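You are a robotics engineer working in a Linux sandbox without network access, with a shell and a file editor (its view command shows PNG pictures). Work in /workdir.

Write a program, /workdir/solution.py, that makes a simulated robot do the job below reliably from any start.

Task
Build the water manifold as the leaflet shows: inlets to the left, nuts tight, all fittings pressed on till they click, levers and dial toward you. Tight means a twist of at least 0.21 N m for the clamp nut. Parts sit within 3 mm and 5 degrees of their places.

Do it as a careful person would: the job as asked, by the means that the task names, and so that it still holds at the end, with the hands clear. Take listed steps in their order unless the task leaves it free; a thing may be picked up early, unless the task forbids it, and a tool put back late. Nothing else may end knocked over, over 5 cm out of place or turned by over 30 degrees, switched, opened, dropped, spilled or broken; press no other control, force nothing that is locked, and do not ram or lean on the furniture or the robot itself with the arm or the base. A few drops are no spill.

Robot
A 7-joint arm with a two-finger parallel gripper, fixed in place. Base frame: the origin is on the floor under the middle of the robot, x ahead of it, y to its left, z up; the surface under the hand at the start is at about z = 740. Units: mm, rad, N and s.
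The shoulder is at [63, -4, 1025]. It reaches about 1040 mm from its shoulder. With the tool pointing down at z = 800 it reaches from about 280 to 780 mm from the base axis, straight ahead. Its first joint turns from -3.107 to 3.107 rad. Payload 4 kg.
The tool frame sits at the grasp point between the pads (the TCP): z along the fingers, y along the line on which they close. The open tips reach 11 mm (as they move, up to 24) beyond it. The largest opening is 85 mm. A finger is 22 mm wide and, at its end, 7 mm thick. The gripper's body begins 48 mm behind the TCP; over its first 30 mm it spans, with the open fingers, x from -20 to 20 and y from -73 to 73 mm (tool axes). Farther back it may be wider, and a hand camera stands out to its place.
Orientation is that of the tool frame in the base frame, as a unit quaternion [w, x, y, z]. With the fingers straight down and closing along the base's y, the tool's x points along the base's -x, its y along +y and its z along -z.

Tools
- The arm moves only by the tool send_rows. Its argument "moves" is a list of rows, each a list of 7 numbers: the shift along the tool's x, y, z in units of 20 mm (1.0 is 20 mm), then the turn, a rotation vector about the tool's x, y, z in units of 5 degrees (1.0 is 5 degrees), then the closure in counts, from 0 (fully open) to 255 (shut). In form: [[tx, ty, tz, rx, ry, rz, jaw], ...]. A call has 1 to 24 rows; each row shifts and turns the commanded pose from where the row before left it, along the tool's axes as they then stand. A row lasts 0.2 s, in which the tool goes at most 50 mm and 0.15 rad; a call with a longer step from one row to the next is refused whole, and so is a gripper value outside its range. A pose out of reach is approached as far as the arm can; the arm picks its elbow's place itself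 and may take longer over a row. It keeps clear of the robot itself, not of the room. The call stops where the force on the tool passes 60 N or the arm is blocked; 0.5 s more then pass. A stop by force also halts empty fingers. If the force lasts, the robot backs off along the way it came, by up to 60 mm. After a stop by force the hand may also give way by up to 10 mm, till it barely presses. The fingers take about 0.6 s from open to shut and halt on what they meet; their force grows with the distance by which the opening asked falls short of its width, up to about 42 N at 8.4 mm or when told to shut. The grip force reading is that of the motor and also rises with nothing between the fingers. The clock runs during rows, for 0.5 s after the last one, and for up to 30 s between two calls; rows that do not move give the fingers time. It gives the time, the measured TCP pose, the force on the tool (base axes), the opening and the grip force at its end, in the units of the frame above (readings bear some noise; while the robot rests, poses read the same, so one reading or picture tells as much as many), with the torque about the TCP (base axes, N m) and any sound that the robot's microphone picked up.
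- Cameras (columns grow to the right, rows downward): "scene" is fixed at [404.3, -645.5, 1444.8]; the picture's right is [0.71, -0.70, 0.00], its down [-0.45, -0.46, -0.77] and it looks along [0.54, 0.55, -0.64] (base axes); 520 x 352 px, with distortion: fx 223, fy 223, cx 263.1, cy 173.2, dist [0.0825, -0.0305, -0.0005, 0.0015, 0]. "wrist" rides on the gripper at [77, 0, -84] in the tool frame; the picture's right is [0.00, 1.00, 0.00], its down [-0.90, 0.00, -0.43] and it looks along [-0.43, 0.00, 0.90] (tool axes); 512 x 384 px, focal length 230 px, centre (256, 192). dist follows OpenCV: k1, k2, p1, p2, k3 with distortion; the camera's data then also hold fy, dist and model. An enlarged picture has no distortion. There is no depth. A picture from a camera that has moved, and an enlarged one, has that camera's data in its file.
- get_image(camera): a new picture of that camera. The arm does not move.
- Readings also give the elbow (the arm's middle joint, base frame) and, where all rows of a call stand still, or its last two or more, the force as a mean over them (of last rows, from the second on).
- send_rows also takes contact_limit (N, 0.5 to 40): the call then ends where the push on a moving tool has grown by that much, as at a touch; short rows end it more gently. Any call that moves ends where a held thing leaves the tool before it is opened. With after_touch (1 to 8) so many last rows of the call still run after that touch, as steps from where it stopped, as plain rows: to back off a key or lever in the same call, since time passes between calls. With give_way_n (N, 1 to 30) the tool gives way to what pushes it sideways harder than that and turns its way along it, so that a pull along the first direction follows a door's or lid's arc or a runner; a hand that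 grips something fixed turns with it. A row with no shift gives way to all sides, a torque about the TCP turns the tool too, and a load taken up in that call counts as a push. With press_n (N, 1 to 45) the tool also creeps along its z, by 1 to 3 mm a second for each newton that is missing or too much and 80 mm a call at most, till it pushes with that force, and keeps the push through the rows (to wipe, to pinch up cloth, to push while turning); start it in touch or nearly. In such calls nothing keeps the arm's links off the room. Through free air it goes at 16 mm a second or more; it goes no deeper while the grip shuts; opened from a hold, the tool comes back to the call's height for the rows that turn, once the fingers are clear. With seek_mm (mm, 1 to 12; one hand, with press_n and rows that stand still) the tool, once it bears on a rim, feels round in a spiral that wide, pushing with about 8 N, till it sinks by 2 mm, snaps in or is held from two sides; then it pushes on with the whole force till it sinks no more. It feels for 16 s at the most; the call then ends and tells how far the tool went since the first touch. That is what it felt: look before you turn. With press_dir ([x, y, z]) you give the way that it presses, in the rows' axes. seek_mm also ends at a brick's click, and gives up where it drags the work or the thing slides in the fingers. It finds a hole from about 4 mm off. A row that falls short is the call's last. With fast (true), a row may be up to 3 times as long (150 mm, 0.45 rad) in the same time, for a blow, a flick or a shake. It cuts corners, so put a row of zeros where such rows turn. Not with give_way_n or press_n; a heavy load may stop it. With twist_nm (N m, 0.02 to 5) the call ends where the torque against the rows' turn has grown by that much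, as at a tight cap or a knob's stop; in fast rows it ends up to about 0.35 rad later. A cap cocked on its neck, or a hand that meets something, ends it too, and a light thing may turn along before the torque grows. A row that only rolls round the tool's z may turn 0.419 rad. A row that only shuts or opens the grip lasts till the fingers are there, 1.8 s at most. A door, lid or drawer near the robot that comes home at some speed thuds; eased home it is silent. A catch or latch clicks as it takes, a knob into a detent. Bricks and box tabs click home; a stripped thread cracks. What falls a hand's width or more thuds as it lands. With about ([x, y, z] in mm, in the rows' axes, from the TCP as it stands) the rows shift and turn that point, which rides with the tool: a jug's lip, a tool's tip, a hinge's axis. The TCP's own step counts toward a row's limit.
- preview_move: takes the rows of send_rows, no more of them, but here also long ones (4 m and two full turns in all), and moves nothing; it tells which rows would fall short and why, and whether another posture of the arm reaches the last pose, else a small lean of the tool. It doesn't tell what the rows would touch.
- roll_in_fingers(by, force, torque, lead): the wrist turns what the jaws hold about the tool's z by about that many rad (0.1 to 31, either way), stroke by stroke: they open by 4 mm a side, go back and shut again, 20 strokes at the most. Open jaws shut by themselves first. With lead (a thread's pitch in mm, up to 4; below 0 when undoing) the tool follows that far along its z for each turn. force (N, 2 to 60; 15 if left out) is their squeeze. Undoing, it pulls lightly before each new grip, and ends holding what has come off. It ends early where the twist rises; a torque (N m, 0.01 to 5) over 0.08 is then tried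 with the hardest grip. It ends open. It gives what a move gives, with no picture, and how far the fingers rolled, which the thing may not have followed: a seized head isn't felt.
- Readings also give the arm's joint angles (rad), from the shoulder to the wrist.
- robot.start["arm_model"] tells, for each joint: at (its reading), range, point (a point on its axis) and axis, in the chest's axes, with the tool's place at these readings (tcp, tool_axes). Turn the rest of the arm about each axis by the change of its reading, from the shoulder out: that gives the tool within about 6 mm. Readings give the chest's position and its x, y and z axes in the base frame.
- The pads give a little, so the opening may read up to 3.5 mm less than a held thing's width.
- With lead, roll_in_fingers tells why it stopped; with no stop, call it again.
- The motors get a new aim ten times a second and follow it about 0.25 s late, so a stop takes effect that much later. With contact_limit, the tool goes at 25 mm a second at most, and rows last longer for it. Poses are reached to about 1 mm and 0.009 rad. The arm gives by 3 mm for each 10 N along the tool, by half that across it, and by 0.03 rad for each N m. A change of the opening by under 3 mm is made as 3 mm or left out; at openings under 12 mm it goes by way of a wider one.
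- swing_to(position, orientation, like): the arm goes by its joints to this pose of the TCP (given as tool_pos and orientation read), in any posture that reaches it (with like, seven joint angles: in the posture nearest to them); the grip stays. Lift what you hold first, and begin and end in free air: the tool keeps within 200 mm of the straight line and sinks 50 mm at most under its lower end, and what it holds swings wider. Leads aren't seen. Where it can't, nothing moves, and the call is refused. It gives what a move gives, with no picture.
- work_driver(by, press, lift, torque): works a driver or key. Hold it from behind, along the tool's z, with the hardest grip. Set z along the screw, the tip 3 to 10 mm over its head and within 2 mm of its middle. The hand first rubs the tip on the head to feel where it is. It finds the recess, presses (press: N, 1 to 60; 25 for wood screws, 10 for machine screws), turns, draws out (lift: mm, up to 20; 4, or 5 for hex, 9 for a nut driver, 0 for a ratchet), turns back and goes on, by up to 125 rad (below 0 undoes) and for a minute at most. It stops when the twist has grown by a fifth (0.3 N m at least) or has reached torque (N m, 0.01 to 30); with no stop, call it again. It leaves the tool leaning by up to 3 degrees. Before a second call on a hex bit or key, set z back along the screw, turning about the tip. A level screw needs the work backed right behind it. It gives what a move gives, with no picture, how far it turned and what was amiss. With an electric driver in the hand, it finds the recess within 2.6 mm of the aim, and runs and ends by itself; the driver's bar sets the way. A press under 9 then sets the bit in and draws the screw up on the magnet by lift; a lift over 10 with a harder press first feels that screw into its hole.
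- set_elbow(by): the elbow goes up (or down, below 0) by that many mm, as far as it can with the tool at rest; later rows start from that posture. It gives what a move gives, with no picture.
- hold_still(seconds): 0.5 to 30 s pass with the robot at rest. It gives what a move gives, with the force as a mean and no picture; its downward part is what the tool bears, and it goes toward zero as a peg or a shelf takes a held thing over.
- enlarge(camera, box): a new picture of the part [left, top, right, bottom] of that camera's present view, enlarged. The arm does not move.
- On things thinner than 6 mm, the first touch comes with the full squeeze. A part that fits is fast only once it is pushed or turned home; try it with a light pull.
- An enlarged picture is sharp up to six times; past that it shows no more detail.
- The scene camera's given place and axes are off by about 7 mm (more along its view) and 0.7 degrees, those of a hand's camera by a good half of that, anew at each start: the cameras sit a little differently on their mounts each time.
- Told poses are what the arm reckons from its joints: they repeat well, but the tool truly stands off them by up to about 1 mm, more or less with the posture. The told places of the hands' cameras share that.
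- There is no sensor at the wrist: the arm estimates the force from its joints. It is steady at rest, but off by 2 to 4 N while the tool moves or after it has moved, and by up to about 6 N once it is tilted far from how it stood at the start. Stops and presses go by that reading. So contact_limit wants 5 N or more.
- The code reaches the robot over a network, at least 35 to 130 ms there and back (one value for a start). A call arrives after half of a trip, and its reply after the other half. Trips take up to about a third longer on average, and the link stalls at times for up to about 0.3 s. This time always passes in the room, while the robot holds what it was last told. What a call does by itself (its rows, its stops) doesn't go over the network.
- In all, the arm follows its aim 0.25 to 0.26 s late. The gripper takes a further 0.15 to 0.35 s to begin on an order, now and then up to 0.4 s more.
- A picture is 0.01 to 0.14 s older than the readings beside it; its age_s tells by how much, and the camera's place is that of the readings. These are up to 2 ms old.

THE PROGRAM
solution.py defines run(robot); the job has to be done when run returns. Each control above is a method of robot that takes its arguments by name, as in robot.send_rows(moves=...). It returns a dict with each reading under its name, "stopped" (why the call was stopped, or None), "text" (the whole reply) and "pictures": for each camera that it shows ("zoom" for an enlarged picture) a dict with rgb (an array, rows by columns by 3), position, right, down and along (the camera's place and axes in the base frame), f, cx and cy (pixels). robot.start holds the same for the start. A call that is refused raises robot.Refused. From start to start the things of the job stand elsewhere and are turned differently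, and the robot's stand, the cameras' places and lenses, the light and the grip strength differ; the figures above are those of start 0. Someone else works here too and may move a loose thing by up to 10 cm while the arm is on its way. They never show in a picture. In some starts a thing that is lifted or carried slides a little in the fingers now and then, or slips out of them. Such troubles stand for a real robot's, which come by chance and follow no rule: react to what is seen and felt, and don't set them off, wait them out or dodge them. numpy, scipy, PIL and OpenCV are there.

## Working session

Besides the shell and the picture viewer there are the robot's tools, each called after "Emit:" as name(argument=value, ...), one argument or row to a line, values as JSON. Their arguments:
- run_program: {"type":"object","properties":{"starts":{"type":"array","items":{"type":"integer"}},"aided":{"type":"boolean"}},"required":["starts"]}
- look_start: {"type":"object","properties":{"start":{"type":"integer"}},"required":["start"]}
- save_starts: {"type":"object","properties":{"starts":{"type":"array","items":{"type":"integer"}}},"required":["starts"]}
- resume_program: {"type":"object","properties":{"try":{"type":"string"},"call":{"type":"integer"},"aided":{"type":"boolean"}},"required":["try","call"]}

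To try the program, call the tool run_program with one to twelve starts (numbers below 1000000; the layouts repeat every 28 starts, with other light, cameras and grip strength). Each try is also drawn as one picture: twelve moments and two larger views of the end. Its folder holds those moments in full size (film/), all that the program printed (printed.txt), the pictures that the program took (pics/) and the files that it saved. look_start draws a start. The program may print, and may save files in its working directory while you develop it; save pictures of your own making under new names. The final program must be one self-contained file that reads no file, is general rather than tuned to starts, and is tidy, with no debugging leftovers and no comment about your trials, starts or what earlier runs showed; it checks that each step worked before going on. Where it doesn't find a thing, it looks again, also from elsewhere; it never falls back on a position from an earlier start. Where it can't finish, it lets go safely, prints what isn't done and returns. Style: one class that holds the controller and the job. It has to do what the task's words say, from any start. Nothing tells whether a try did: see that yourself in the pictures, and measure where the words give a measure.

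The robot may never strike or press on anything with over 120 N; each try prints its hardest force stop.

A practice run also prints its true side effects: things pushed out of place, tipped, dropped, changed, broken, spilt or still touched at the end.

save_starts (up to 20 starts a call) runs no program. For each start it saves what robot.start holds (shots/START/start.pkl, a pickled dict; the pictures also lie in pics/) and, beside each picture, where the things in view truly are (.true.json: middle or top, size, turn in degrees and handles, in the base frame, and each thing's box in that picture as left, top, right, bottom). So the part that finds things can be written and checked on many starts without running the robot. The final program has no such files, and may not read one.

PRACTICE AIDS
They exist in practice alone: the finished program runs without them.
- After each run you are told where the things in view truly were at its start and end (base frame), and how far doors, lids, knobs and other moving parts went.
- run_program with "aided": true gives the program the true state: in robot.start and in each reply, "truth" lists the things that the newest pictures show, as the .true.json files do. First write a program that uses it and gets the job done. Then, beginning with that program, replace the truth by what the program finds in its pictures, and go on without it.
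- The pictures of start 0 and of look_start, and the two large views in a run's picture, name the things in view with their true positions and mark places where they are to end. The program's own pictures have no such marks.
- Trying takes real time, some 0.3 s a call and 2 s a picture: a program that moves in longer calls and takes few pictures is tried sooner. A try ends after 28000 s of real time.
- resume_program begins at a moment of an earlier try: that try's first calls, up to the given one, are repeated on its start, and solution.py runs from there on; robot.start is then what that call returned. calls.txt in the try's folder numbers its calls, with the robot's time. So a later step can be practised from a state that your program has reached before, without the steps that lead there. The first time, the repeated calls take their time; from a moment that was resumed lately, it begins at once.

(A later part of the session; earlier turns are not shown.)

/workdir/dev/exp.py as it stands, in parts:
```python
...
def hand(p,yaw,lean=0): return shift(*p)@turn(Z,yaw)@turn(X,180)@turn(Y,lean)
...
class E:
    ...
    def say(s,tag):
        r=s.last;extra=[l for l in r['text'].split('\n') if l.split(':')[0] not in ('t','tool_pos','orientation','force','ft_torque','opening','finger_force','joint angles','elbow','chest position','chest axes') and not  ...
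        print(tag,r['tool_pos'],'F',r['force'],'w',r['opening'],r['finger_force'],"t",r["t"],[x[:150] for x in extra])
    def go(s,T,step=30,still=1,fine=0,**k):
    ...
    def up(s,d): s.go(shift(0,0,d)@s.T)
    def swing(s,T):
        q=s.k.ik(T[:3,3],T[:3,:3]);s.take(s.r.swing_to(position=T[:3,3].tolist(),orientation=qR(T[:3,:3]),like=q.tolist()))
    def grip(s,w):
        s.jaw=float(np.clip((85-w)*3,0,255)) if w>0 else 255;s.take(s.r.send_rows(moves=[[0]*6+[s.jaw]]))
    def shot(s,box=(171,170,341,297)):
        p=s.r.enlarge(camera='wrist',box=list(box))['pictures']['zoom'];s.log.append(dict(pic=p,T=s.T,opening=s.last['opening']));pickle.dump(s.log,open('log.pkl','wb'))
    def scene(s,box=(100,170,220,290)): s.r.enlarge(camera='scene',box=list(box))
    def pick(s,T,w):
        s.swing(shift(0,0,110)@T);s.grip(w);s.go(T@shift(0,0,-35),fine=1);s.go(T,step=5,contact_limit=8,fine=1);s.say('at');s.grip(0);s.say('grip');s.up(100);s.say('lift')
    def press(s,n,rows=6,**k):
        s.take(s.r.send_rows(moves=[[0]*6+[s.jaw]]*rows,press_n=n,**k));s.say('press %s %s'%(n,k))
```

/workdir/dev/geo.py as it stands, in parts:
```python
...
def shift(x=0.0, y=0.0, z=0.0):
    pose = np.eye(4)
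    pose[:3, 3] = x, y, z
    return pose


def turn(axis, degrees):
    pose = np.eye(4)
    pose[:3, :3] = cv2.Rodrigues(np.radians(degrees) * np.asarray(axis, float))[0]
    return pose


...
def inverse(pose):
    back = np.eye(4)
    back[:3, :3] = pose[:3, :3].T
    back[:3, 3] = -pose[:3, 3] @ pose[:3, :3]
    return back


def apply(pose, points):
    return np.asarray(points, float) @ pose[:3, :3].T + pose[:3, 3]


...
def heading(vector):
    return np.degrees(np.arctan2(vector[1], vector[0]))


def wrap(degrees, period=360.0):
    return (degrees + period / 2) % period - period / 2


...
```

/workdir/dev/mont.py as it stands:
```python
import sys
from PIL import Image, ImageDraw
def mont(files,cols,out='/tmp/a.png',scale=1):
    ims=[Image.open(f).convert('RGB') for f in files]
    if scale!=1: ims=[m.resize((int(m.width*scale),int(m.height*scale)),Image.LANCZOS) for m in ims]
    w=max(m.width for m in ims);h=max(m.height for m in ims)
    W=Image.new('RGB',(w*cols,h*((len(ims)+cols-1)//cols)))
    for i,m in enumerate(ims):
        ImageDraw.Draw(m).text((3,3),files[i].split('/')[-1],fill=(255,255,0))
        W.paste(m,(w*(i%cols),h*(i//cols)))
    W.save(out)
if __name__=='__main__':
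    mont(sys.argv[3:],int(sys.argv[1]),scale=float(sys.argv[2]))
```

View /tmp/a.png

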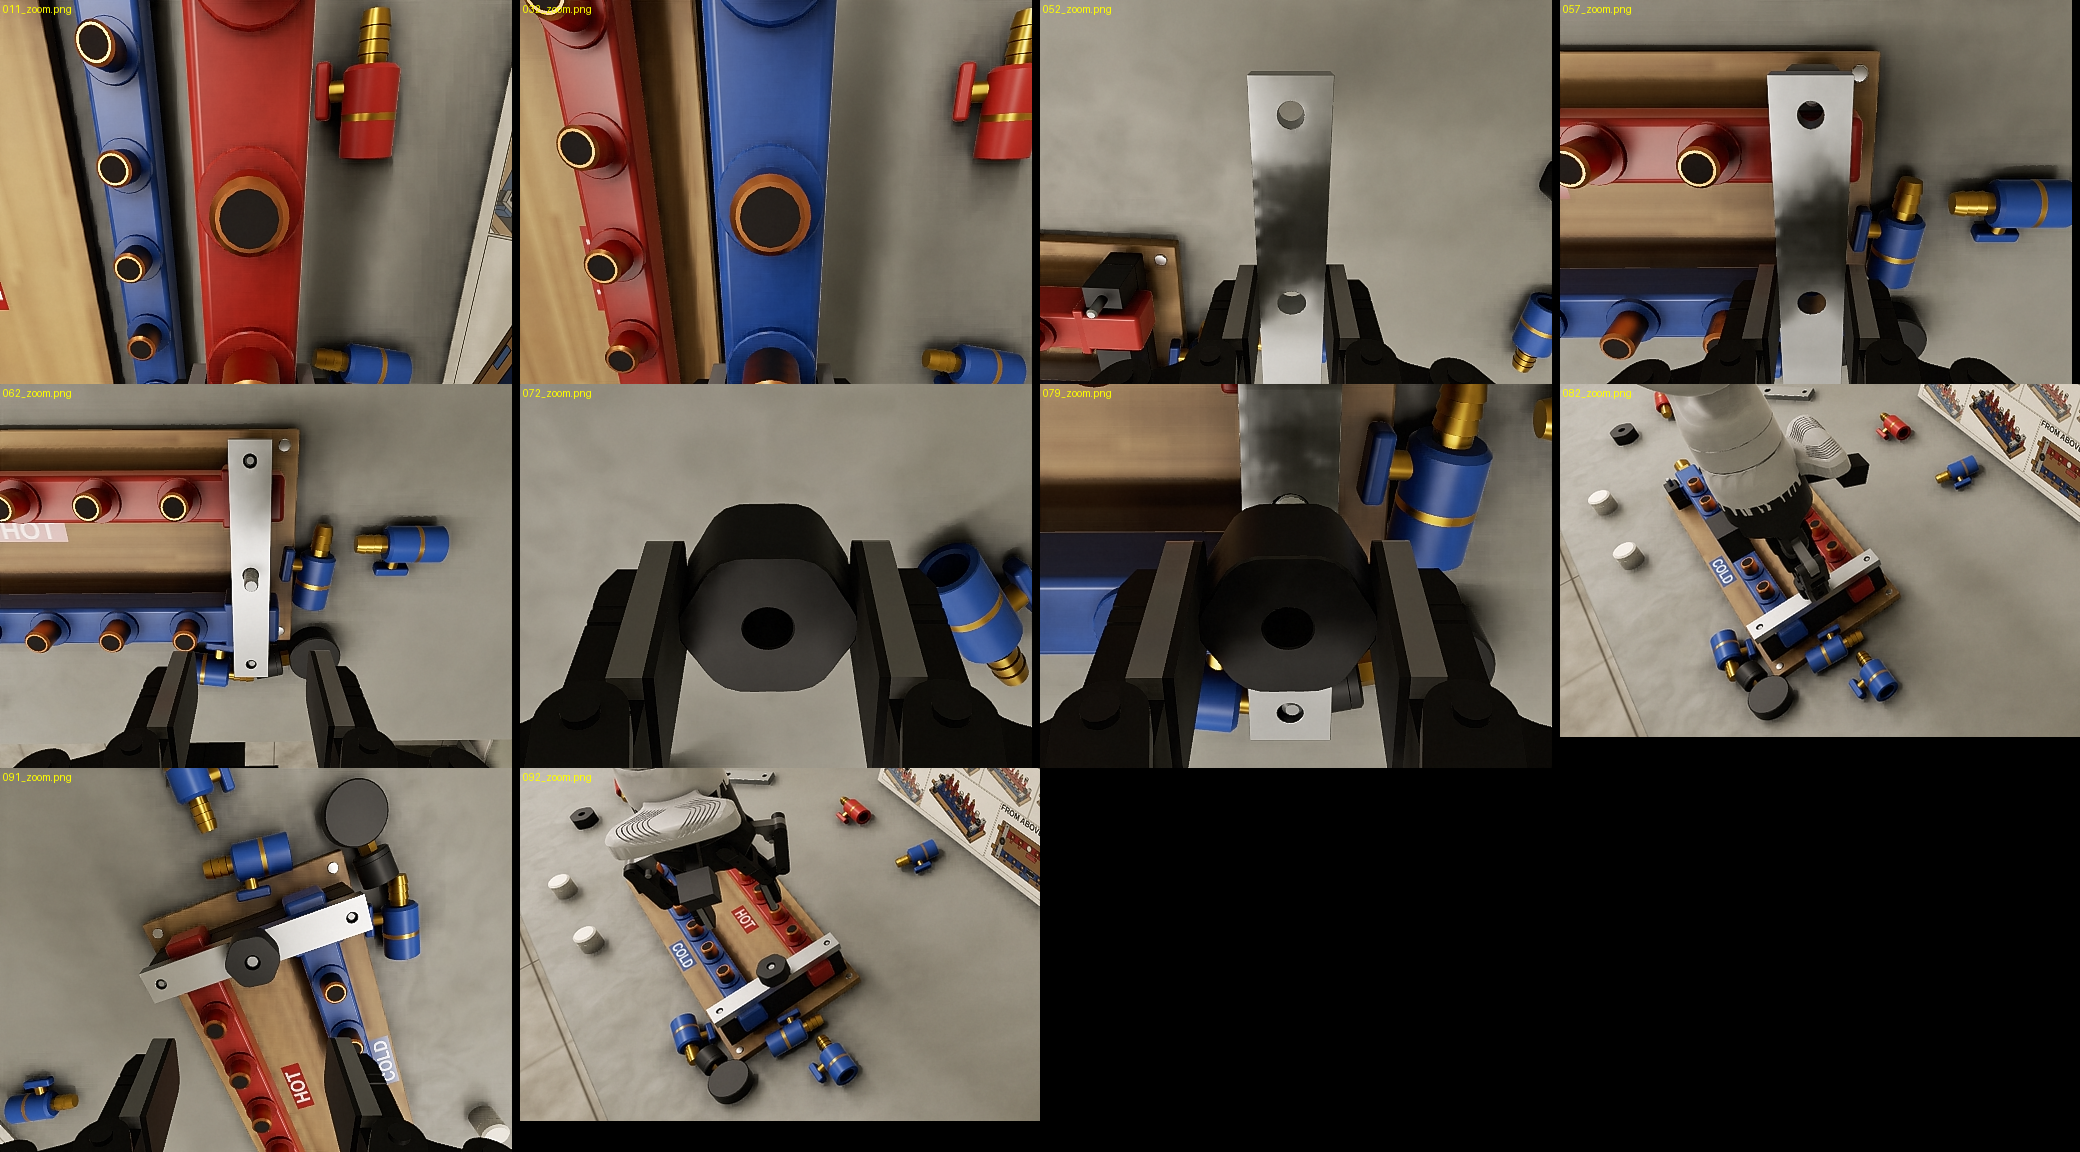

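```bash
cd /workdir
sed -i 's/s.k=Kin(r.start)/s.k=Kin(r.start if "arm_model" in r.start else pickle.load(open("\/workdir\/shots\/0\/start.pkl","rb")))/; s/s.take(r.start);s.log/s.take(r.start if "tool_pos" in r.start else r.hold_still(seconds=.5));s.log/; s/r\[.stopped.\],extra)/"t",r["t"],[x[:150] for x in extra])/; s/s.say(.STOP.);return/return/' dev/exp.py
cat > dev/e2.py <<'E'
def run(robot):
    e=E(robot);B=np.array([461.3,50.5,740.3]);print(list(robot.start))
    P=shift(448.81,434.02,752.7)@turn(Z,-102.41)@turn(Y,90)@turn(Z,-108.3)@shift(0,0,-29)
    G=hand(apply(P,[0,0,48.5])+[0,0,-2.8],-102.41+180,45)@shift(0,0,-24.5)
    e.up(50);e.grip(30);e.swing(G@shift(0,0,-100));e.shot();e.go(G@shift(0,0,-25),fine=1);e.go(G,step=5,contact_limit=8,fine=1);e.say('at');e.grip(0);e.say('grip');e.shot()
    g=inverse(e.T)@P;e.up(60);e.shot()
    Q=shift(520,380,740.3)@turn(Z,0)
    T=Q@inverse(g);Q=shift(520,380,740.3)@turn(Z,36-heading(T[:3,2]));T=Q@inverse(g);print(T.round(2))
    e.swing(shift(0,0,50)@T);e.shot();e.go(shift(0,0,6)@T,fine=1);e.go(shift(0,0,-4)@T,step=2,contact_limit=5);e.say('stand');e.scene((70,140,160,210));e.grip(32);e.go(e.T@shift(0,0,-50));e.shot();e.up(50)
    G=Q@hand([0,0,39.5+24.5],0)
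    print(heading(G[:3,0]))
    if abs(wrap(heading(G[:3,0])-36))>160: return
    e.swing(G@shift(0,0,-100));e.shot();e.go(G@shift(0,0,-28),fine=2);e.go(G,step=5,contact_limit=8,fine=1);e.say('at');e.grip(0);e.say('grip');e.shot()
    g=inverse(e.T)@Q;e.up(130)
    T=shift(*(B+[39.6,110-1.2,24+45]))@inverse(g)
    e.go(shift(0,0,60)@T);e.shot();e.go(shift(0,0,4)@T,fine=2);e.shot();e.go(shift(0,0,-22)@T,step=2,contact_limit=6);e.say('touch');print('depth',T[2,3]-e.T[2,3])
    e.press(20,4,seek_mm=3);print('depth',T[2,3]-e.T[2,3]);e.press(45,8);print('depth',T[2,3]-e.T[2,3]);e.shot()
    e.go(shift(0,0,20)@e.T,step=2,contact_limit=10);e.say('pull');e.shot()
    e.grip(30);e.up(100);e.shot();e.scene()
    Q=shift(322.58,275.49,740.3);G=Q@hand([0,0,8+24],90)
    e.pick(G,40);g=inverse(G)@Q;e.shot()
    T=shift(*(B+[39.6,22-1.2,24+45]))@inverse(g)
    e.go(shift(0,0,60)@T);e.shot();e.go(shift(0,0,4)@T+np.pad([[0],[2.5]],((0,2),(3,0))),fine=2);e.shot();e.go(shift(0,0,-22)@e.T,step=2,contact_limit=6);e.say('touch');print('depth',T[2,3]-e.T[2,3])
    e.press(45,4,seek_mm=4);print('depth',T[2,3]-e.T[2,3]);e.shot()
    e.grip(40);e.up(100);e.shot();e.scene()
E
cat dev/base.py dev/geo.py dev/exp.py dev/e2.py > solution.py; tail -3 runs/008_start0/calls.txt
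```

```text
71 275.4 s send_rows
72 275.5 s enlarge
73 275.6 s enlarge
```

Emit:
resume_program(
  try="008_start0",
  call=71,
)

```text
start 0: the program crashed; ended at 302 s after 20 calls; force stops 2, the hardest at 84 N; side effects: none; picture: runs/009_start0/film.png
truly, at the start (base frame, mm): red manifold bar middle [625.0, 53.0, 762.0], turned -90.0 degrees; blue manifold bar middle [568.0, 53.0, 762.0], turned -90.0 degrees; clamp strap middle [578.0, 359.0, 745.0], turned -48.0 degrees; clamp strap middle [577.0, -201.0, 745.0], turned -177.0 degrees; red push-fit valve middle [453.0, 433.0, 751.0], turned -12.0 degrees; red push-fit valve middle [683.0, 542.0, 751.0], turned -56.0 degrees; white stop cap middle [321.0, 275.0, 753.0], turned -38.0 degrees; red push-fit valve middle [712.0, 467.0, 751.0], turned 0.0 degrees; red push-fit valve middle [675.0, 138.0, 751.0], turned -178.0 degrees; white stop cap middle [320.0, 154.0, 753.0], turned -30.0 degrees; blue push-fit valve middle [457.0, -201.0, 751.0], turned 180.0 degrees; blue push-fit valve middle [693.0, -18.0, 751.0], turned -100.0 degrees; blue push-fit valve middle [364.0, -73.0, 751.0], turned -8.0 degrees; pressure gauge middle [371.0, -135.0, 751.0], turned 8.0 degrees; blue push-fit valve middle [477.0, -382.0, 751.0], turned -92.0 degrees; blue push-fit valve middle [448.0, -139.0, 753.0], turned -98.0 degrees
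truly, at the end (base frame, mm): red manifold bar middle [500.0, 64.0, 787.0], turned -90.0 degrees; blue manifold bar middle [421.0, 63.0, 786.0], turned -90.0 degrees; clamp strap middle [578.0, 359.0, 745.0], turned -48.0 degrees; clamp strap middle [460.0, -99.0, 795.0], turned -180.0 degrees; red push-fit valve middle [453.0, 433.0, 751.0], turned -12.0 degrees; red push-fit valve middle [683.0, 542.0, 751.0], turned -56.0 degrees; white stop cap middle [321.0, 275.0, 753.0], turned -38.0 degrees; red push-fit valve middle [712.0, 467.0, 751.0], turned 0.0 degrees; red push-fit valve middle [675.0, 138.0, 751.0], turned -178.0 degrees; white stop cap middle [320.0, 154.0, 753.0], turned -30.0 degrees; blue push-fit valve middle [457.0, -201.0, 751.0], turned 180.0 degrees; blue push-fit valve middle [693.0, -18.0, 751.0], turned -100.0 degrees; blue push-fit valve middle [364.0, -73.0, 751.0], turned -8.0 degrees; pressure gauge middle [371.0, -135.0, 751.0], turned 8.0 degrees; blue push-fit valve middle [477.0, -382.0, 751.0], turned -92.0 degrees; blue push-fit valve middle [448.0, -139.0, 753.0], turned -98.0 degrees
['stopped', 'text', 't', 'tool_pos', 'orientation', 'force', 'ft_torque', 'opening', 'finger_force', 'joint angles', 'elbow', "joints allow a turn about the tool's z of", 'chest position', 'chest axes', 'pictures', 'arm_model']
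at [497.0, 162.5, 820.8] F [0.4, -4.0, 3.9] w 30.8 4.9 t 285.4 ['stops so far: 2, the hardest at 84 N', "stopped in row 3: the force on the tool changed by as much as was asked; the commanded pose now lies on the row's line, as far along as the tool got"]
grip [498.5, 160.5, 821.2] F [2.7, -6.8, 3.0] w 25.2 30.2 t 286.6 ['mean force: [2.06, -6.33, 3.42]', 'stops so far: 2, the hardest at 84 N']
[[-5.90000e-01 -2.40000e-01  7.70000e-01  4.17440e+02]
 [ 4.50000e-01  7.00000e-01  5.60000e-01  4.55420e+02]
 [-6.70000e-01  6.80000e-01 -3.00000e-01  1.02575e+03]
 [ 0.00000e+00  0.00000e+00  0.00000e+00  1.00000e+00]]
stand [417.4, 455.4, 1022.2] F [2.3, 0.5, 3.1] w 25.2 30.1 t 298.8 ['stops so far: 2, the hardest at 84 N']
-87.18062212317444
Traceback (most recent call last):
  File "solution.py", line 367, in run
    e.swing(G@shift(0,0,-100));e.shot();e.go(G@shift(0,0,-28),fine=2);e.go(G,step=5,contact_limit=8,fine=1);e.say('at');e.grip(0);e.say('grip');e.shot()
    ~~~~~~~^^^^^^^^^^^^^^^^^^^
  File "solution.py", line 345, in swing
    q=s.k.ik(T[:3,3],T[:3,:3]);s.take(s.r.swing_to(position=T[:3,3].tolist(),orientation=qR(T[:3,:3]),like=q.tolist()))
                                                                                                           ^^^^^^^^
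AttributeError: 'NoneType' object has no attribute 'tolist'
```

```bash
cd /workdir; d=$(ls -d runs/* | tail -1); echo $d; cat $d/printed.txt | cut -c1-380 | head -12; python3 dev/mont.py 6 0.7 $d/pics/*zoom.png
```

```text
runs/009_start0
['stopped', 'text', 't', 'tool_pos', 'orientation', 'force', 'ft_torque', 'opening', 'finger_force', 'joint angles', 'elbow', "joints allow a turn about the tool's z of", 'chest position', 'chest axes', 'pictures', 'arm_model']
at [497.0, 162.5, 820.8] F [0.4, -4.0, 3.9] w 30.8 4.9 t 285.4 ['stops so far: 2, the hardest at 84 N', "stopped in row 3: the force on the tool changed by as much as was asked; the commanded pose now lies on the row's line, as far along as the tool got"]
grip [498.5, 160.5, 821.2] F [2.7, -6.8, 3.0] w 25.2 30.2 t 286.6 ['mean force: [2.06, -6.33, 3.42]', 'stops so far: 2, the hardest at 84 N']
[[-5.90000e-01 -2.40000e-01  7.70000e-01  4.17440e+02]
 [ 4.50000e-01  7.00000e-01  5.60000e-01  4.55420e+02]
 [-6.70000e-01  6.80000e-01 -3.00000e-01  1.02575e+03]
 [ 0.00000e+00  0.00000e+00  0.00000e+00  1.00000e+00]]
stand [417.4, 455.4, 1022.2] F [2.3, 0.5, 3.1] w 25.2 30.1 t 298.8 ['stops so far: 2, the hardest at 84 N']
-87.18062212317444
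Traceback (most recent call last):
```

View /tmp/a.png

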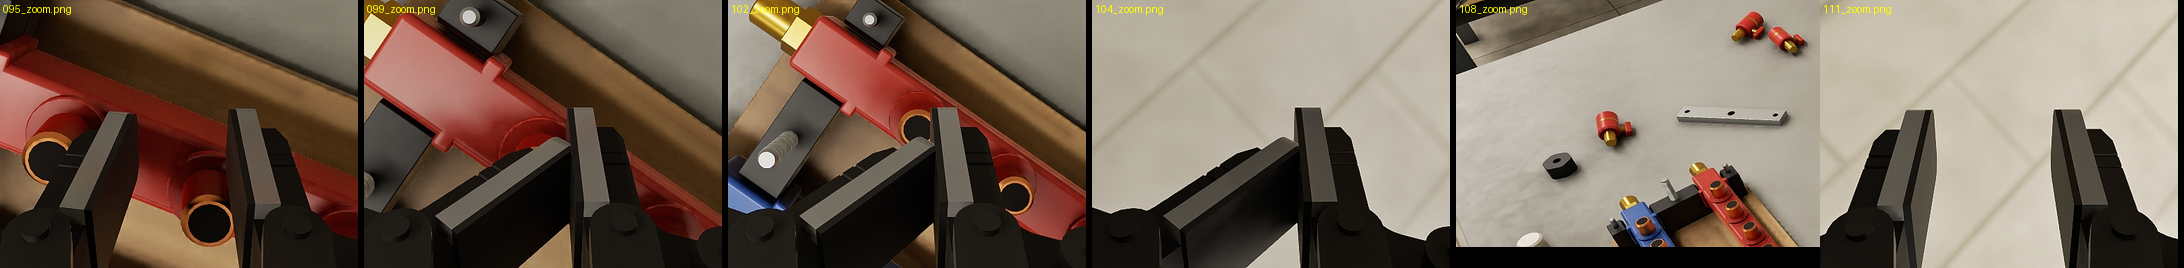

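```bash
cd /workdir
sed -i 's/e.up(50);e.grip(30);e.swing(G@shift(0,0,-100));/e.up(100);e.grip(30);e.swing(shift(0,0,170)@G@shift(0,0,-100));e.go(G@shift(0,0,-100));/; s/e.swing(shift(0,0,50)@T);/e.up(60);e.swing(shift(0,0,110)@T);/; s/e.go(e.T@shift(0,0,-50));e.shot();e.up(50)/e.go(e.T@shift(0,0,-50));e.shot();e.up(90)/' dev/e2.py
cat dev/base.py dev/geo.py dev/exp.py dev/e2.py > solution.py
```

```text
(no output)
```

Emit:
resume_program(
  try="008_start0",
  call=71,
)

```text
start 0: the program crashed; ended at 300 s after 15 calls; force stops 0; side effects: mf hot0 is still touched; picture: runs/010_start0/film.png
truly, at the start (base frame, mm): red manifold bar middle [625.0, 53.0, 762.0], turned -90.0 degrees; blue manifold bar middle [568.0, 53.0, 762.0], turned -90.0 degrees; clamp strap middle [578.0, 359.0, 745.0], turned -48.0 degrees; clamp strap middle [577.0, -201.0, 745.0], turned -177.0 degrees; red push-fit valve middle [453.0, 433.0, 751.0], turned -12.0 degrees; red push-fit valve middle [683.0, 542.0, 751.0], turned -56.0 degrees; white stop cap middle [321.0, 275.0, 753.0], turned -38.0 degrees; red push-fit valve middle [712.0, 467.0, 751.0], turned 0.0 degrees; red push-fit valve middle [675.0, 138.0, 751.0], turned -178.0 degrees; white stop cap middle [320.0, 154.0, 753.0], turned -30.0 degrees; blue push-fit valve middle [457.0, -201.0, 751.0], turned 180.0 degrees; blue push-fit valve middle [693.0, -18.0, 751.0], turned -100.0 degrees; blue push-fit valve middle [364.0, -73.0, 751.0], turned -8.0 degrees; pressure gauge middle [371.0, -135.0, 751.0], turned 8.0 degrees; blue push-fit valve middle [477.0, -382.0, 751.0], turned -92.0 degrees; blue push-fit valve middle [448.0, -139.0, 753.0], turned -98.0 degrees
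truly, at the end (base frame, mm): red manifold bar middle [501.0, 62.0, 786.0], turned -90.0 degrees; blue manifold bar middle [421.0, 63.0, 786.0], turned -90.0 degrees; clamp strap middle [578.0, 359.0, 745.0], turned -48.0 degrees; clamp strap middle [460.0, -100.0, 795.0], turned 180.0 degrees; red push-fit valve middle [453.0, 433.0, 871.0], turned -10.0 degrees; red push-fit valve middle [683.0, 542.0, 751.0], turned -56.0 degrees; white stop cap middle [321.0, 275.0, 753.0], turned -38.0 degrees; red push-fit valve middle [712.0, 467.0, 751.0], turned 0.0 degrees; red push-fit valve middle [675.0, 138.0, 751.0], turned -178.0 degrees; white stop cap middle [320.0, 154.0, 753.0], turned -30.0 degrees; blue push-fit valve middle [457.0, -201.0, 751.0], turned 180.0 degrees; blue push-fit valve middle [693.0, -18.0, 751.0], turned -100.0 degrees; blue push-fit valve middle [364.0, -73.0, 751.0], turned -8.0 degrees; pressure gauge middle [371.0, -135.0, 751.0], turned 8.0 degrees; blue push-fit valve middle [477.0, -382.0, 751.0], turned -92.0 degrees; blue push-fit valve middle [448.0, -139.0, 753.0], turned -98.0 degrees
['stopped', 'text', 't', 'tool_pos', 'orientation', 'force', 'ft_torque', 'opening', 'finger_force', 'joint angles', 'elbow', "joints allow a turn about the tool's z of", 'chest position', 'chest axes', 'pictures', 'arm_model']
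at [441.2, 398.8, 768.2] F [0.9, 2.2, 1.8] w 30.5 0.1 t 296.0 []
grip [441.1, 398.1, 767.6] F [-0.5, 2.1, 1.5] w 13.2 41.1 t 297.2 ['mean force: [-0.13, 2.06, 1.51]']
[[-5.7000e-01 -5.9000e-01  5.7000e-01  5.0790e+02]
 [-4.2000e-01  8.1000e-01  4.2000e-01  3.7130e+02]
 [-7.1000e-01 -0.0000e+00 -7.1000e-01  8.0604e+02]
 [ 0.0000e+00  0.0000e+00  0.0000e+00  1.0000e+00]]
Traceback (most recent call last):
  File "solution.py", line 363, in run
    e.up(60);e.swing(shift(0,0,110)@T);e.shot();e.go(shift(0,0,6)@T,fine=1);e.go(shift(0,0,-4)@T,step=2,contact_limit=5);e.say('stand');e.scene((70,140,160,210));e.grip(32);e.go(e.T@shift(0,0,-50));e.shot();e.up(90)
             ~~~~~~~^^^^^^^^^^^^^^^^^^
  File "solution.py", line 345, in swing
    q=s.k.ik(T[:3,3],T[:3,:3]);s.take(s.r.swing_to(position=T[:3,3].tolist(),orientation=qR(T[:3,:3]),like=q.tolist()))
                                      ~~~~~~~~~~~~^^^^^^^^^^^^^^^^^^^^^^^^^^^^^^^^^^^^^^^^^^^^^^^^^^^^^^^^^^^^^^^^^^^^
Refused: it found no way there; nothing moved
```

```bash
cd /workdir; d=$(ls -d runs/* | tail -1); echo $d; cat $d/printed.txt | cut -c1-420 | sed -n 2,16p; python3 dev/mont.py 6 0.7 $d/pics/*zoom.png
```

```text
runs/010_start0
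at [441.2, 398.8, 768.2] F [0.9, 2.2, 1.8] w 30.5 0.1 t 296.0 []
grip [441.1, 398.1, 767.6] F [-0.5, 2.1, 1.5] w 13.2 41.1 t 297.2 ['mean force: [-0.13, 2.06, 1.51]']
[[-5.7000e-01 -5.9000e-01  5.7000e-01  5.0790e+02]
 [-4.2000e-01  8.1000e-01  4.2000e-01  3.7130e+02]
 [-7.1000e-01 -0.0000e+00 -7.1000e-01  8.0604e+02]
 [ 0.0000e+00  0.0000e+00  0.0000e+00  1.0000e+00]]
Traceback (most recent call last):
  File "solution.py", line 363, in run
    e.up(60);e.swing(shift(0,0,110)@T);e.shot();e.go(shift(0,0,6)@T,fine=1);e.go(shift(0,0,-4)@T,step=2,contact_limit=5);e.say('stand');e.scene((70,140,160,210));e.grip(32);e.go(e.T@shift(0,0,-50));e.shot();e.up(90)
             ~~~~~~~^^^^^^^^^^^^^^^^^^
  File "solution.py", line 345, in swing
```

View /tmp/a.png

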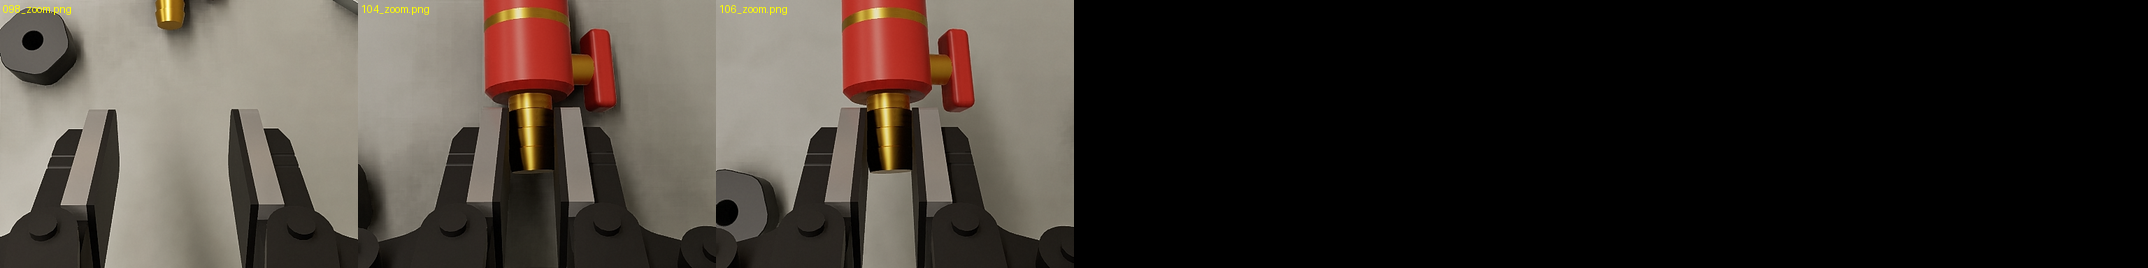

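```bash
cd /workdir; ls; ls dev runs; cat dev/geo.py
```

```text
dev
pics
runs
shots
solution.py
start0
summ.py
dev:
base.py
d1.py
d2.py
dims.py
e1.py
e2.py
exp.py
geo.py
lay.py
mont.py
tri.py

runs:
002_start1
004_start0
005_start0
006_start0
007_start0
008_start0
009_start0
010_start0
from types import SimpleNamespace as Record

import cv2
import numpy as np
from scipy.spatial.transform import Rotation

# ---------------------------------------------------------------- poses (4 x 4, mm and degrees)

X, Y, Z = np.eye(3)


def shift(x=0.0, y=0.0, z=0.0):
    pose = np.eye(4)
    pose[:3, 3] = x, y, z
    return pose


def turn(axis, degrees):
    pose = np.eye(4)
    pose[:3, :3] = cv2.Rodrigues(np.radians(degrees) * np.asarray(axis, float))[0]
    return pose


def twist(six):
    """A small pose from a shift and a rotation vector in degrees."""
    return shift(*six[:3]) @ turn(six[3:], 1.0)


def untwist(pose):
    return np.r_[pose[:3, 3], Rotation.from_matrix(pose[:3, :3]).as_rotvec(degrees=True)]


def inverse(pose):
    back = np.eye(4)
    back[:3, :3] = pose[:3, :3].T
    back[:3, 3] = -pose[:3, 3] @ pose[:3, :3]
    return back


def apply(pose, points):
    return np.asarray(points, float) @ pose[:3, :3].T + pose[:3, 3]


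def unit(vectors):
    return vectors / np.maximum(np.linalg.norm(vectors, axis=-1, keepdims=True), 1e-9)


def heading(vector):
    return np.degrees(np.arctan2(vector[1], vector[0]))


def wrap(degrees, period=360.0):
    return (degrees + period / 2) % period - period / 2


# ---------------------------------------------------------------- shapes made of convex solids

# Paint: (log brightness, red-green, blue-yellow) against the table.
PAINTS = dict(none=(0, 0, 0), red=(-0.2, 0.5, -0.25), blue=(-0.2, -0.15, 0.4), brass=(-0.1, 0.13, -0.33),
              copper=(0, 0.3, -0.25), wood=(0.1, 0.07, -0.13), black=(-1.2, 0, 0), white=(0.5, 0, 0), steel=(0, 0, 0))
PAINT = {name: index for index, name in enumerate(PAINTS)}
TONES = np.array(list(PAINTS.values()))


def prism(paint, section, low, high, taper=1.0, at=None):
    """A convex section drawn along z from low to high, its top scaled by taper."""
    section = np.asarray(section, float)
    ends = [np.c_[section * scale, np.full(len(section), z)] for scale, z in ((1.0, low), (taper, high))]
    corners = np.vstack(ends)
    return PAINT[paint], corners if at is None else apply(at, corners)


def rod(paint, radius, low, high, taper=1.0, at=None, sides=24):
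    angles = np.arange(sides) * 2 * np.pi / sides
    return prism(paint, radius * np.c_[np.cos(angles), np.sin(angles)], low, high, taper, at)


def block(paint, xs, ys, zs, at=None):
    (x0, x1), (y0, y1) = sorted(xs), sorted(ys)
    return prism(paint, [(x0, y0), (x1, y0), (x1, y1), (x0, y1)], *zs, at=at)


def shape(solids):
    """Collects the faces and edges of solids for drawing, ray casting and distances."""
    planes, first, ends, faces, owner = [], [], [], [], []
    for index, (_, corners) in enumerate(solids):
        n, base = len(corners) // 2, len(planes)
        low, high = corners[:n], corners[n:]
        up = np.cross(low[1] - low[0], low[2] - low[1])
        normals = unit(np.vstack([np.cross(np.roll(low, -1, 0) - low, high - low), up, up]))
        anchors = np.vstack([low, low[0], high[0]])
        normals *= np.sign(np.sum(normals * (anchors - corners.mean(0)), 1))[:, None]
        first.append(base)
        planes.extend(np.c_[normals, -np.sum(normals * anchors, 1)])
        for i in range(n):
            j = (i + 1) % n
            ends += [(low[i], low[j]), (high[i], high[j]), (low[j], high[j])]
            faces += [(base + i, base + n), (base + i, base + n + 1), (base + i, base + j)]
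            owner += [index] * 3
    planes, faces = np.array(planes), np.array(faces)
    sharp = np.sum(planes[faces[:, 0], :3] * planes[faces[:, 1], :3], 1) < 0.75
    corners = np.vstack([c for _, c in solids])
    middle = (corners.min(0) + corners.max(0)) / 2
    return Record(solids=solids, paints=np.array([p for p, _ in solids]), planes=planes, first=np.array(first),
                  ends=np.array(ends), faces=faces, owner=np.array(owner), sharp=sharp, corners=corners,
                  middle=middle, radius=np.linalg.norm(corners - middle, axis=1).max())


def cast(form, eye, rays):
    """The solid that each ray meets first (-1: none), and how many ray lengths away."""
    slope = rays @ form.planes[:, :3].T
    slope[np.abs(slope) < 1e-9] = 1e-9
    cross = -(form.planes[:, :3] @ eye + form.planes[:, 3]) / slope
    enter = np.maximum.reduceat(np.where(slope < 0, cross, -np.inf), form.first, axis=1)
    leave = np.minimum.reduceat(np.where(slope > 0, cross, np.inf), form.first, axis=1)
    enter[(enter > leave) | (enter < 0)] = np.inf
    depth = enter.min(1)
    return np.where(np.isfinite(depth), enter.argmin(1), -1), depth


def distance(form, points):
    """A lower bound of each point's distance from a shape, below 0 inside it."""
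    heights = points @ form.planes[:, :3].T + form.planes[:, 3]
    return np.maximum.reduceat(heights, form.first, axis=1).min(1)


# ---------------------------------------------------------------- pictures

def project(view, points):
    """Pixels of points that are given in the camera's frame."""
    return view.f * points[..., :2] / np.maximum(points[..., 2:], 1.0) + view.centre


def rays_of(view, pixels):
    return np.concatenate([(pixels - view.centre) / view.f, np.ones(pixels.shape[:-1] + (1,))], -1)


def sample(image, pixels):
    pixels = pixels.astype(np.float32)
    return cv2.remap(image, pixels[..., 0], pixels[..., 1], cv2.INTER_LINEAR, borderMode=cv2.BORDER_REPLICATE)


def tones_of(rgb, grey):
    """Brightness and two colour differences, with the table's grey as zero."""
    r, g, b = np.moveaxis(cv2.GaussianBlur(rgb.astype(np.float32), (0, 0), 0.7) / grey.astype(np.float32), -1, 0)
    total = r + g + b + 0.3
    return np.dstack([np.log(total / 3.3), (r - g) / total, (b - (r + g) / 2) / total])


def outline(form, seen_at, view, hiders=(), most=450):
    """Points on a shape's visible edges, with their normals in the picture and the paints on both sides."""
    back = inverse(seen_at)
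    eye = back[:3, 3]
    facing = (form.planes[:, :3] @ eye + form.planes[:, 3] > 0)[form.faces]
    edges = np.flatnonzero((facing[:, 0] != facing[:, 1]) | (facing.all(1) & form.sharp))
    ends = project(view, apply(seen_at, form.ends[edges]))
    lengths = np.minimum(np.linalg.norm(ends[:, 1] - ends[:, 0], axis=1), 2000.0) + 1e-6
    marks = np.arange(0.5, lengths.sum(), max(2.0, lengths.sum() / (4 * most)))
    which = np.searchsorted(np.cumsum(lengths), marks)
    share = 1 - (np.cumsum(lengths)[which] - marks) / lengths[which]
    edge = edges[which]
    points = form.ends[edge, 0] + share[:, None] * (form.ends[edge, 1] - form.ends[edge, 0])
    local = apply(seen_at, points)
    pixels = project(view, local)
    normals = unit(ends[which, 1] - ends[which, 0])[:, ::-1] * (1, -1)
    keep = np.flatnonzero((local[:, 2] > 20) & np.all((pixels > 3) & (pixels < view.size - 4), 1))
    keep = keep[::len(keep) // (2 * most) + 1]
    for other, other_at in ((form, seen_at), *hiders):
        other_back = inverse(other_at)
        slack = 1 - 0.7 / local[keep, 2] if other is form else 1 - 3.0 / local[keep, 2]
        keep = keep[cast(other, other_back[:3, 3], local[keep] @ other_back[:3, :3].T)[1] > slack]
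    sides = [cast(form, eye, rays_of(view, pixels[keep] + s * normals[keep]) @ back[:3, :3].T)[0] for s in (-1.2, 1.2)]
    paints = np.where(np.array(sides) < 0, PAINT["none"], form.paints[np.array(sides)]).T
    crease = facing[edge[keep]].all(1) & (sides[0] == sides[1]) & (sides[0] == form.owner[edge[keep]])
    useful = (paints[:, 0] != paints[:, 1]) | (crease & ~TONES[paints[:, 0], 1:].any(1))
    keep = keep[useful]
    return Record(points=points[keep], pixels=pixels[keep], normals=normals[keep], paints=paints[useful],
                  scale=view.f / local[keep, 2], crease=crease[useful], edge=edge[keep], share=share[keep])


def find_edges(line, view, reach):
    """Looks across each outline point, up to reach mm, for the step that its two paints should make."""
    span = np.maximum(reach * line.scale, 2.5)
    steps = np.arange(-np.ceil(span.max()) - 2, np.ceil(span.max()) + 2.1, 0.5)
    across = line.pixels[:, None] + steps[:, None] * line.normals[:, None]
    along = line.normals[:, None, ::-1] * (1, -1)
    profile = sum(sample(view.tones, across + k * along) for k in (-1.2, 0, 1.2)) / 3
    slope, steps = profile[:, 4:] - profile[:, :-4], steps[2:-2]
    step = TONES[line.paints[:, 1]] - TONES[line.paints[:, 0]]
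    coloured = np.linalg.norm(step[:, 1:], axis=1) > 0.1
    dark = (line.paints == PAINT["black"]).sum(1) == 1
    step[:, 0] *= np.where(coloured & ~dark, 0.0, 0.3)
    strength = np.einsum("nsc,nc->ns", slope * (0.3, 1, 1), unit(step))
    plain = ~coloured & ~dark
    strength[plain] = np.linalg.norm(slope[plain] * (0.4, 1, 1), axis=2)
    rated = np.sqrt(np.maximum(strength, 0)) * np.exp(-0.35 * (steps / span[:, None]) ** 2)
    peak = (strength[:, 1:-1] >= strength[:, :-2]) & (strength[:, 1:-1] >= strength[:, 2:])
    rated = np.where(peak & (np.abs(steps[1:-1]) <= span[:, None]), rated[:, 1:-1], 0)
    rows, best = np.arange(len(rated)), rated.argmax(1) + 1
    before, top, after = (strength[rows, best + k] for k in (-1, 0, 1))
    offset = steps[best] + 0.25 * np.clip((after - before) / np.maximum(2 * top - before - after, 1e-6), -1, 1)
    weight = np.clip((top - 0.012) / 0.04, 0, 1) * (rated.max(1) > 0) * np.where(line.crease, 0.5, 1)
    return offset, weight


def align(sights, values, spread, reaches=(5, 3, 1.5, 1)):
    """Adjusts values till shapes' edges lie on the pictures' edges.

    Each sight is (shape, view, function from the values to the shape's pose in the camera, hiders).
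    Gives the values and the share of the outline that was found.
    """
    values, prior, found = np.array(values, float), np.array(values, float), 0.0
    stiffness = np.diag(1.0 / np.asarray(spread, float) ** 2)
    for reach in reaches:
        slopes, misses, weights, scales, worth = [], [], [], [], []
        for form, view, placed, hiders in sights:
            line = outline(form, placed(values), view, hiders)
            if len(line.points) < 5:
                continue
            offset, weight = find_edges(line, view, reach)
            moved = [project(view, apply(placed(values + 0.01 * d), line.points)) for d in np.eye(len(values))]
            slopes.append(np.sum((np.array(moved) - line.pixels) * line.normals, 2).T / 0.01)
            misses.append(offset)
            weights.append(weight)
            scales.append(line.scale)
            worth.append(np.where(line.crease, 0.3, 1))
        if not slopes:
            return values, 0.0
        slope, miss, weight, scale, worth = map(np.concatenate, (slopes, misses, weights, scales, worth))
        change = np.zeros(len(values))
        for width in np.geomspace(reach, 0.3 * reach, 6):
            trust = 0.1 * weight / (1 + ((miss - slope @ change) / np.maximum(width * scale, 0.7)) ** 2) ** 2
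            change = np.linalg.solve(slope.T * trust @ slope + stiffness,
                                     slope.T @ (trust * miss) + stiffness @ (prior - values))
        values = values + change
        near = np.abs(miss - slope @ change) < np.maximum(0.7 * scale, 1.0)
        found = float(np.average(near & (weight > 0.1), weights=worth))
    return values, found
```

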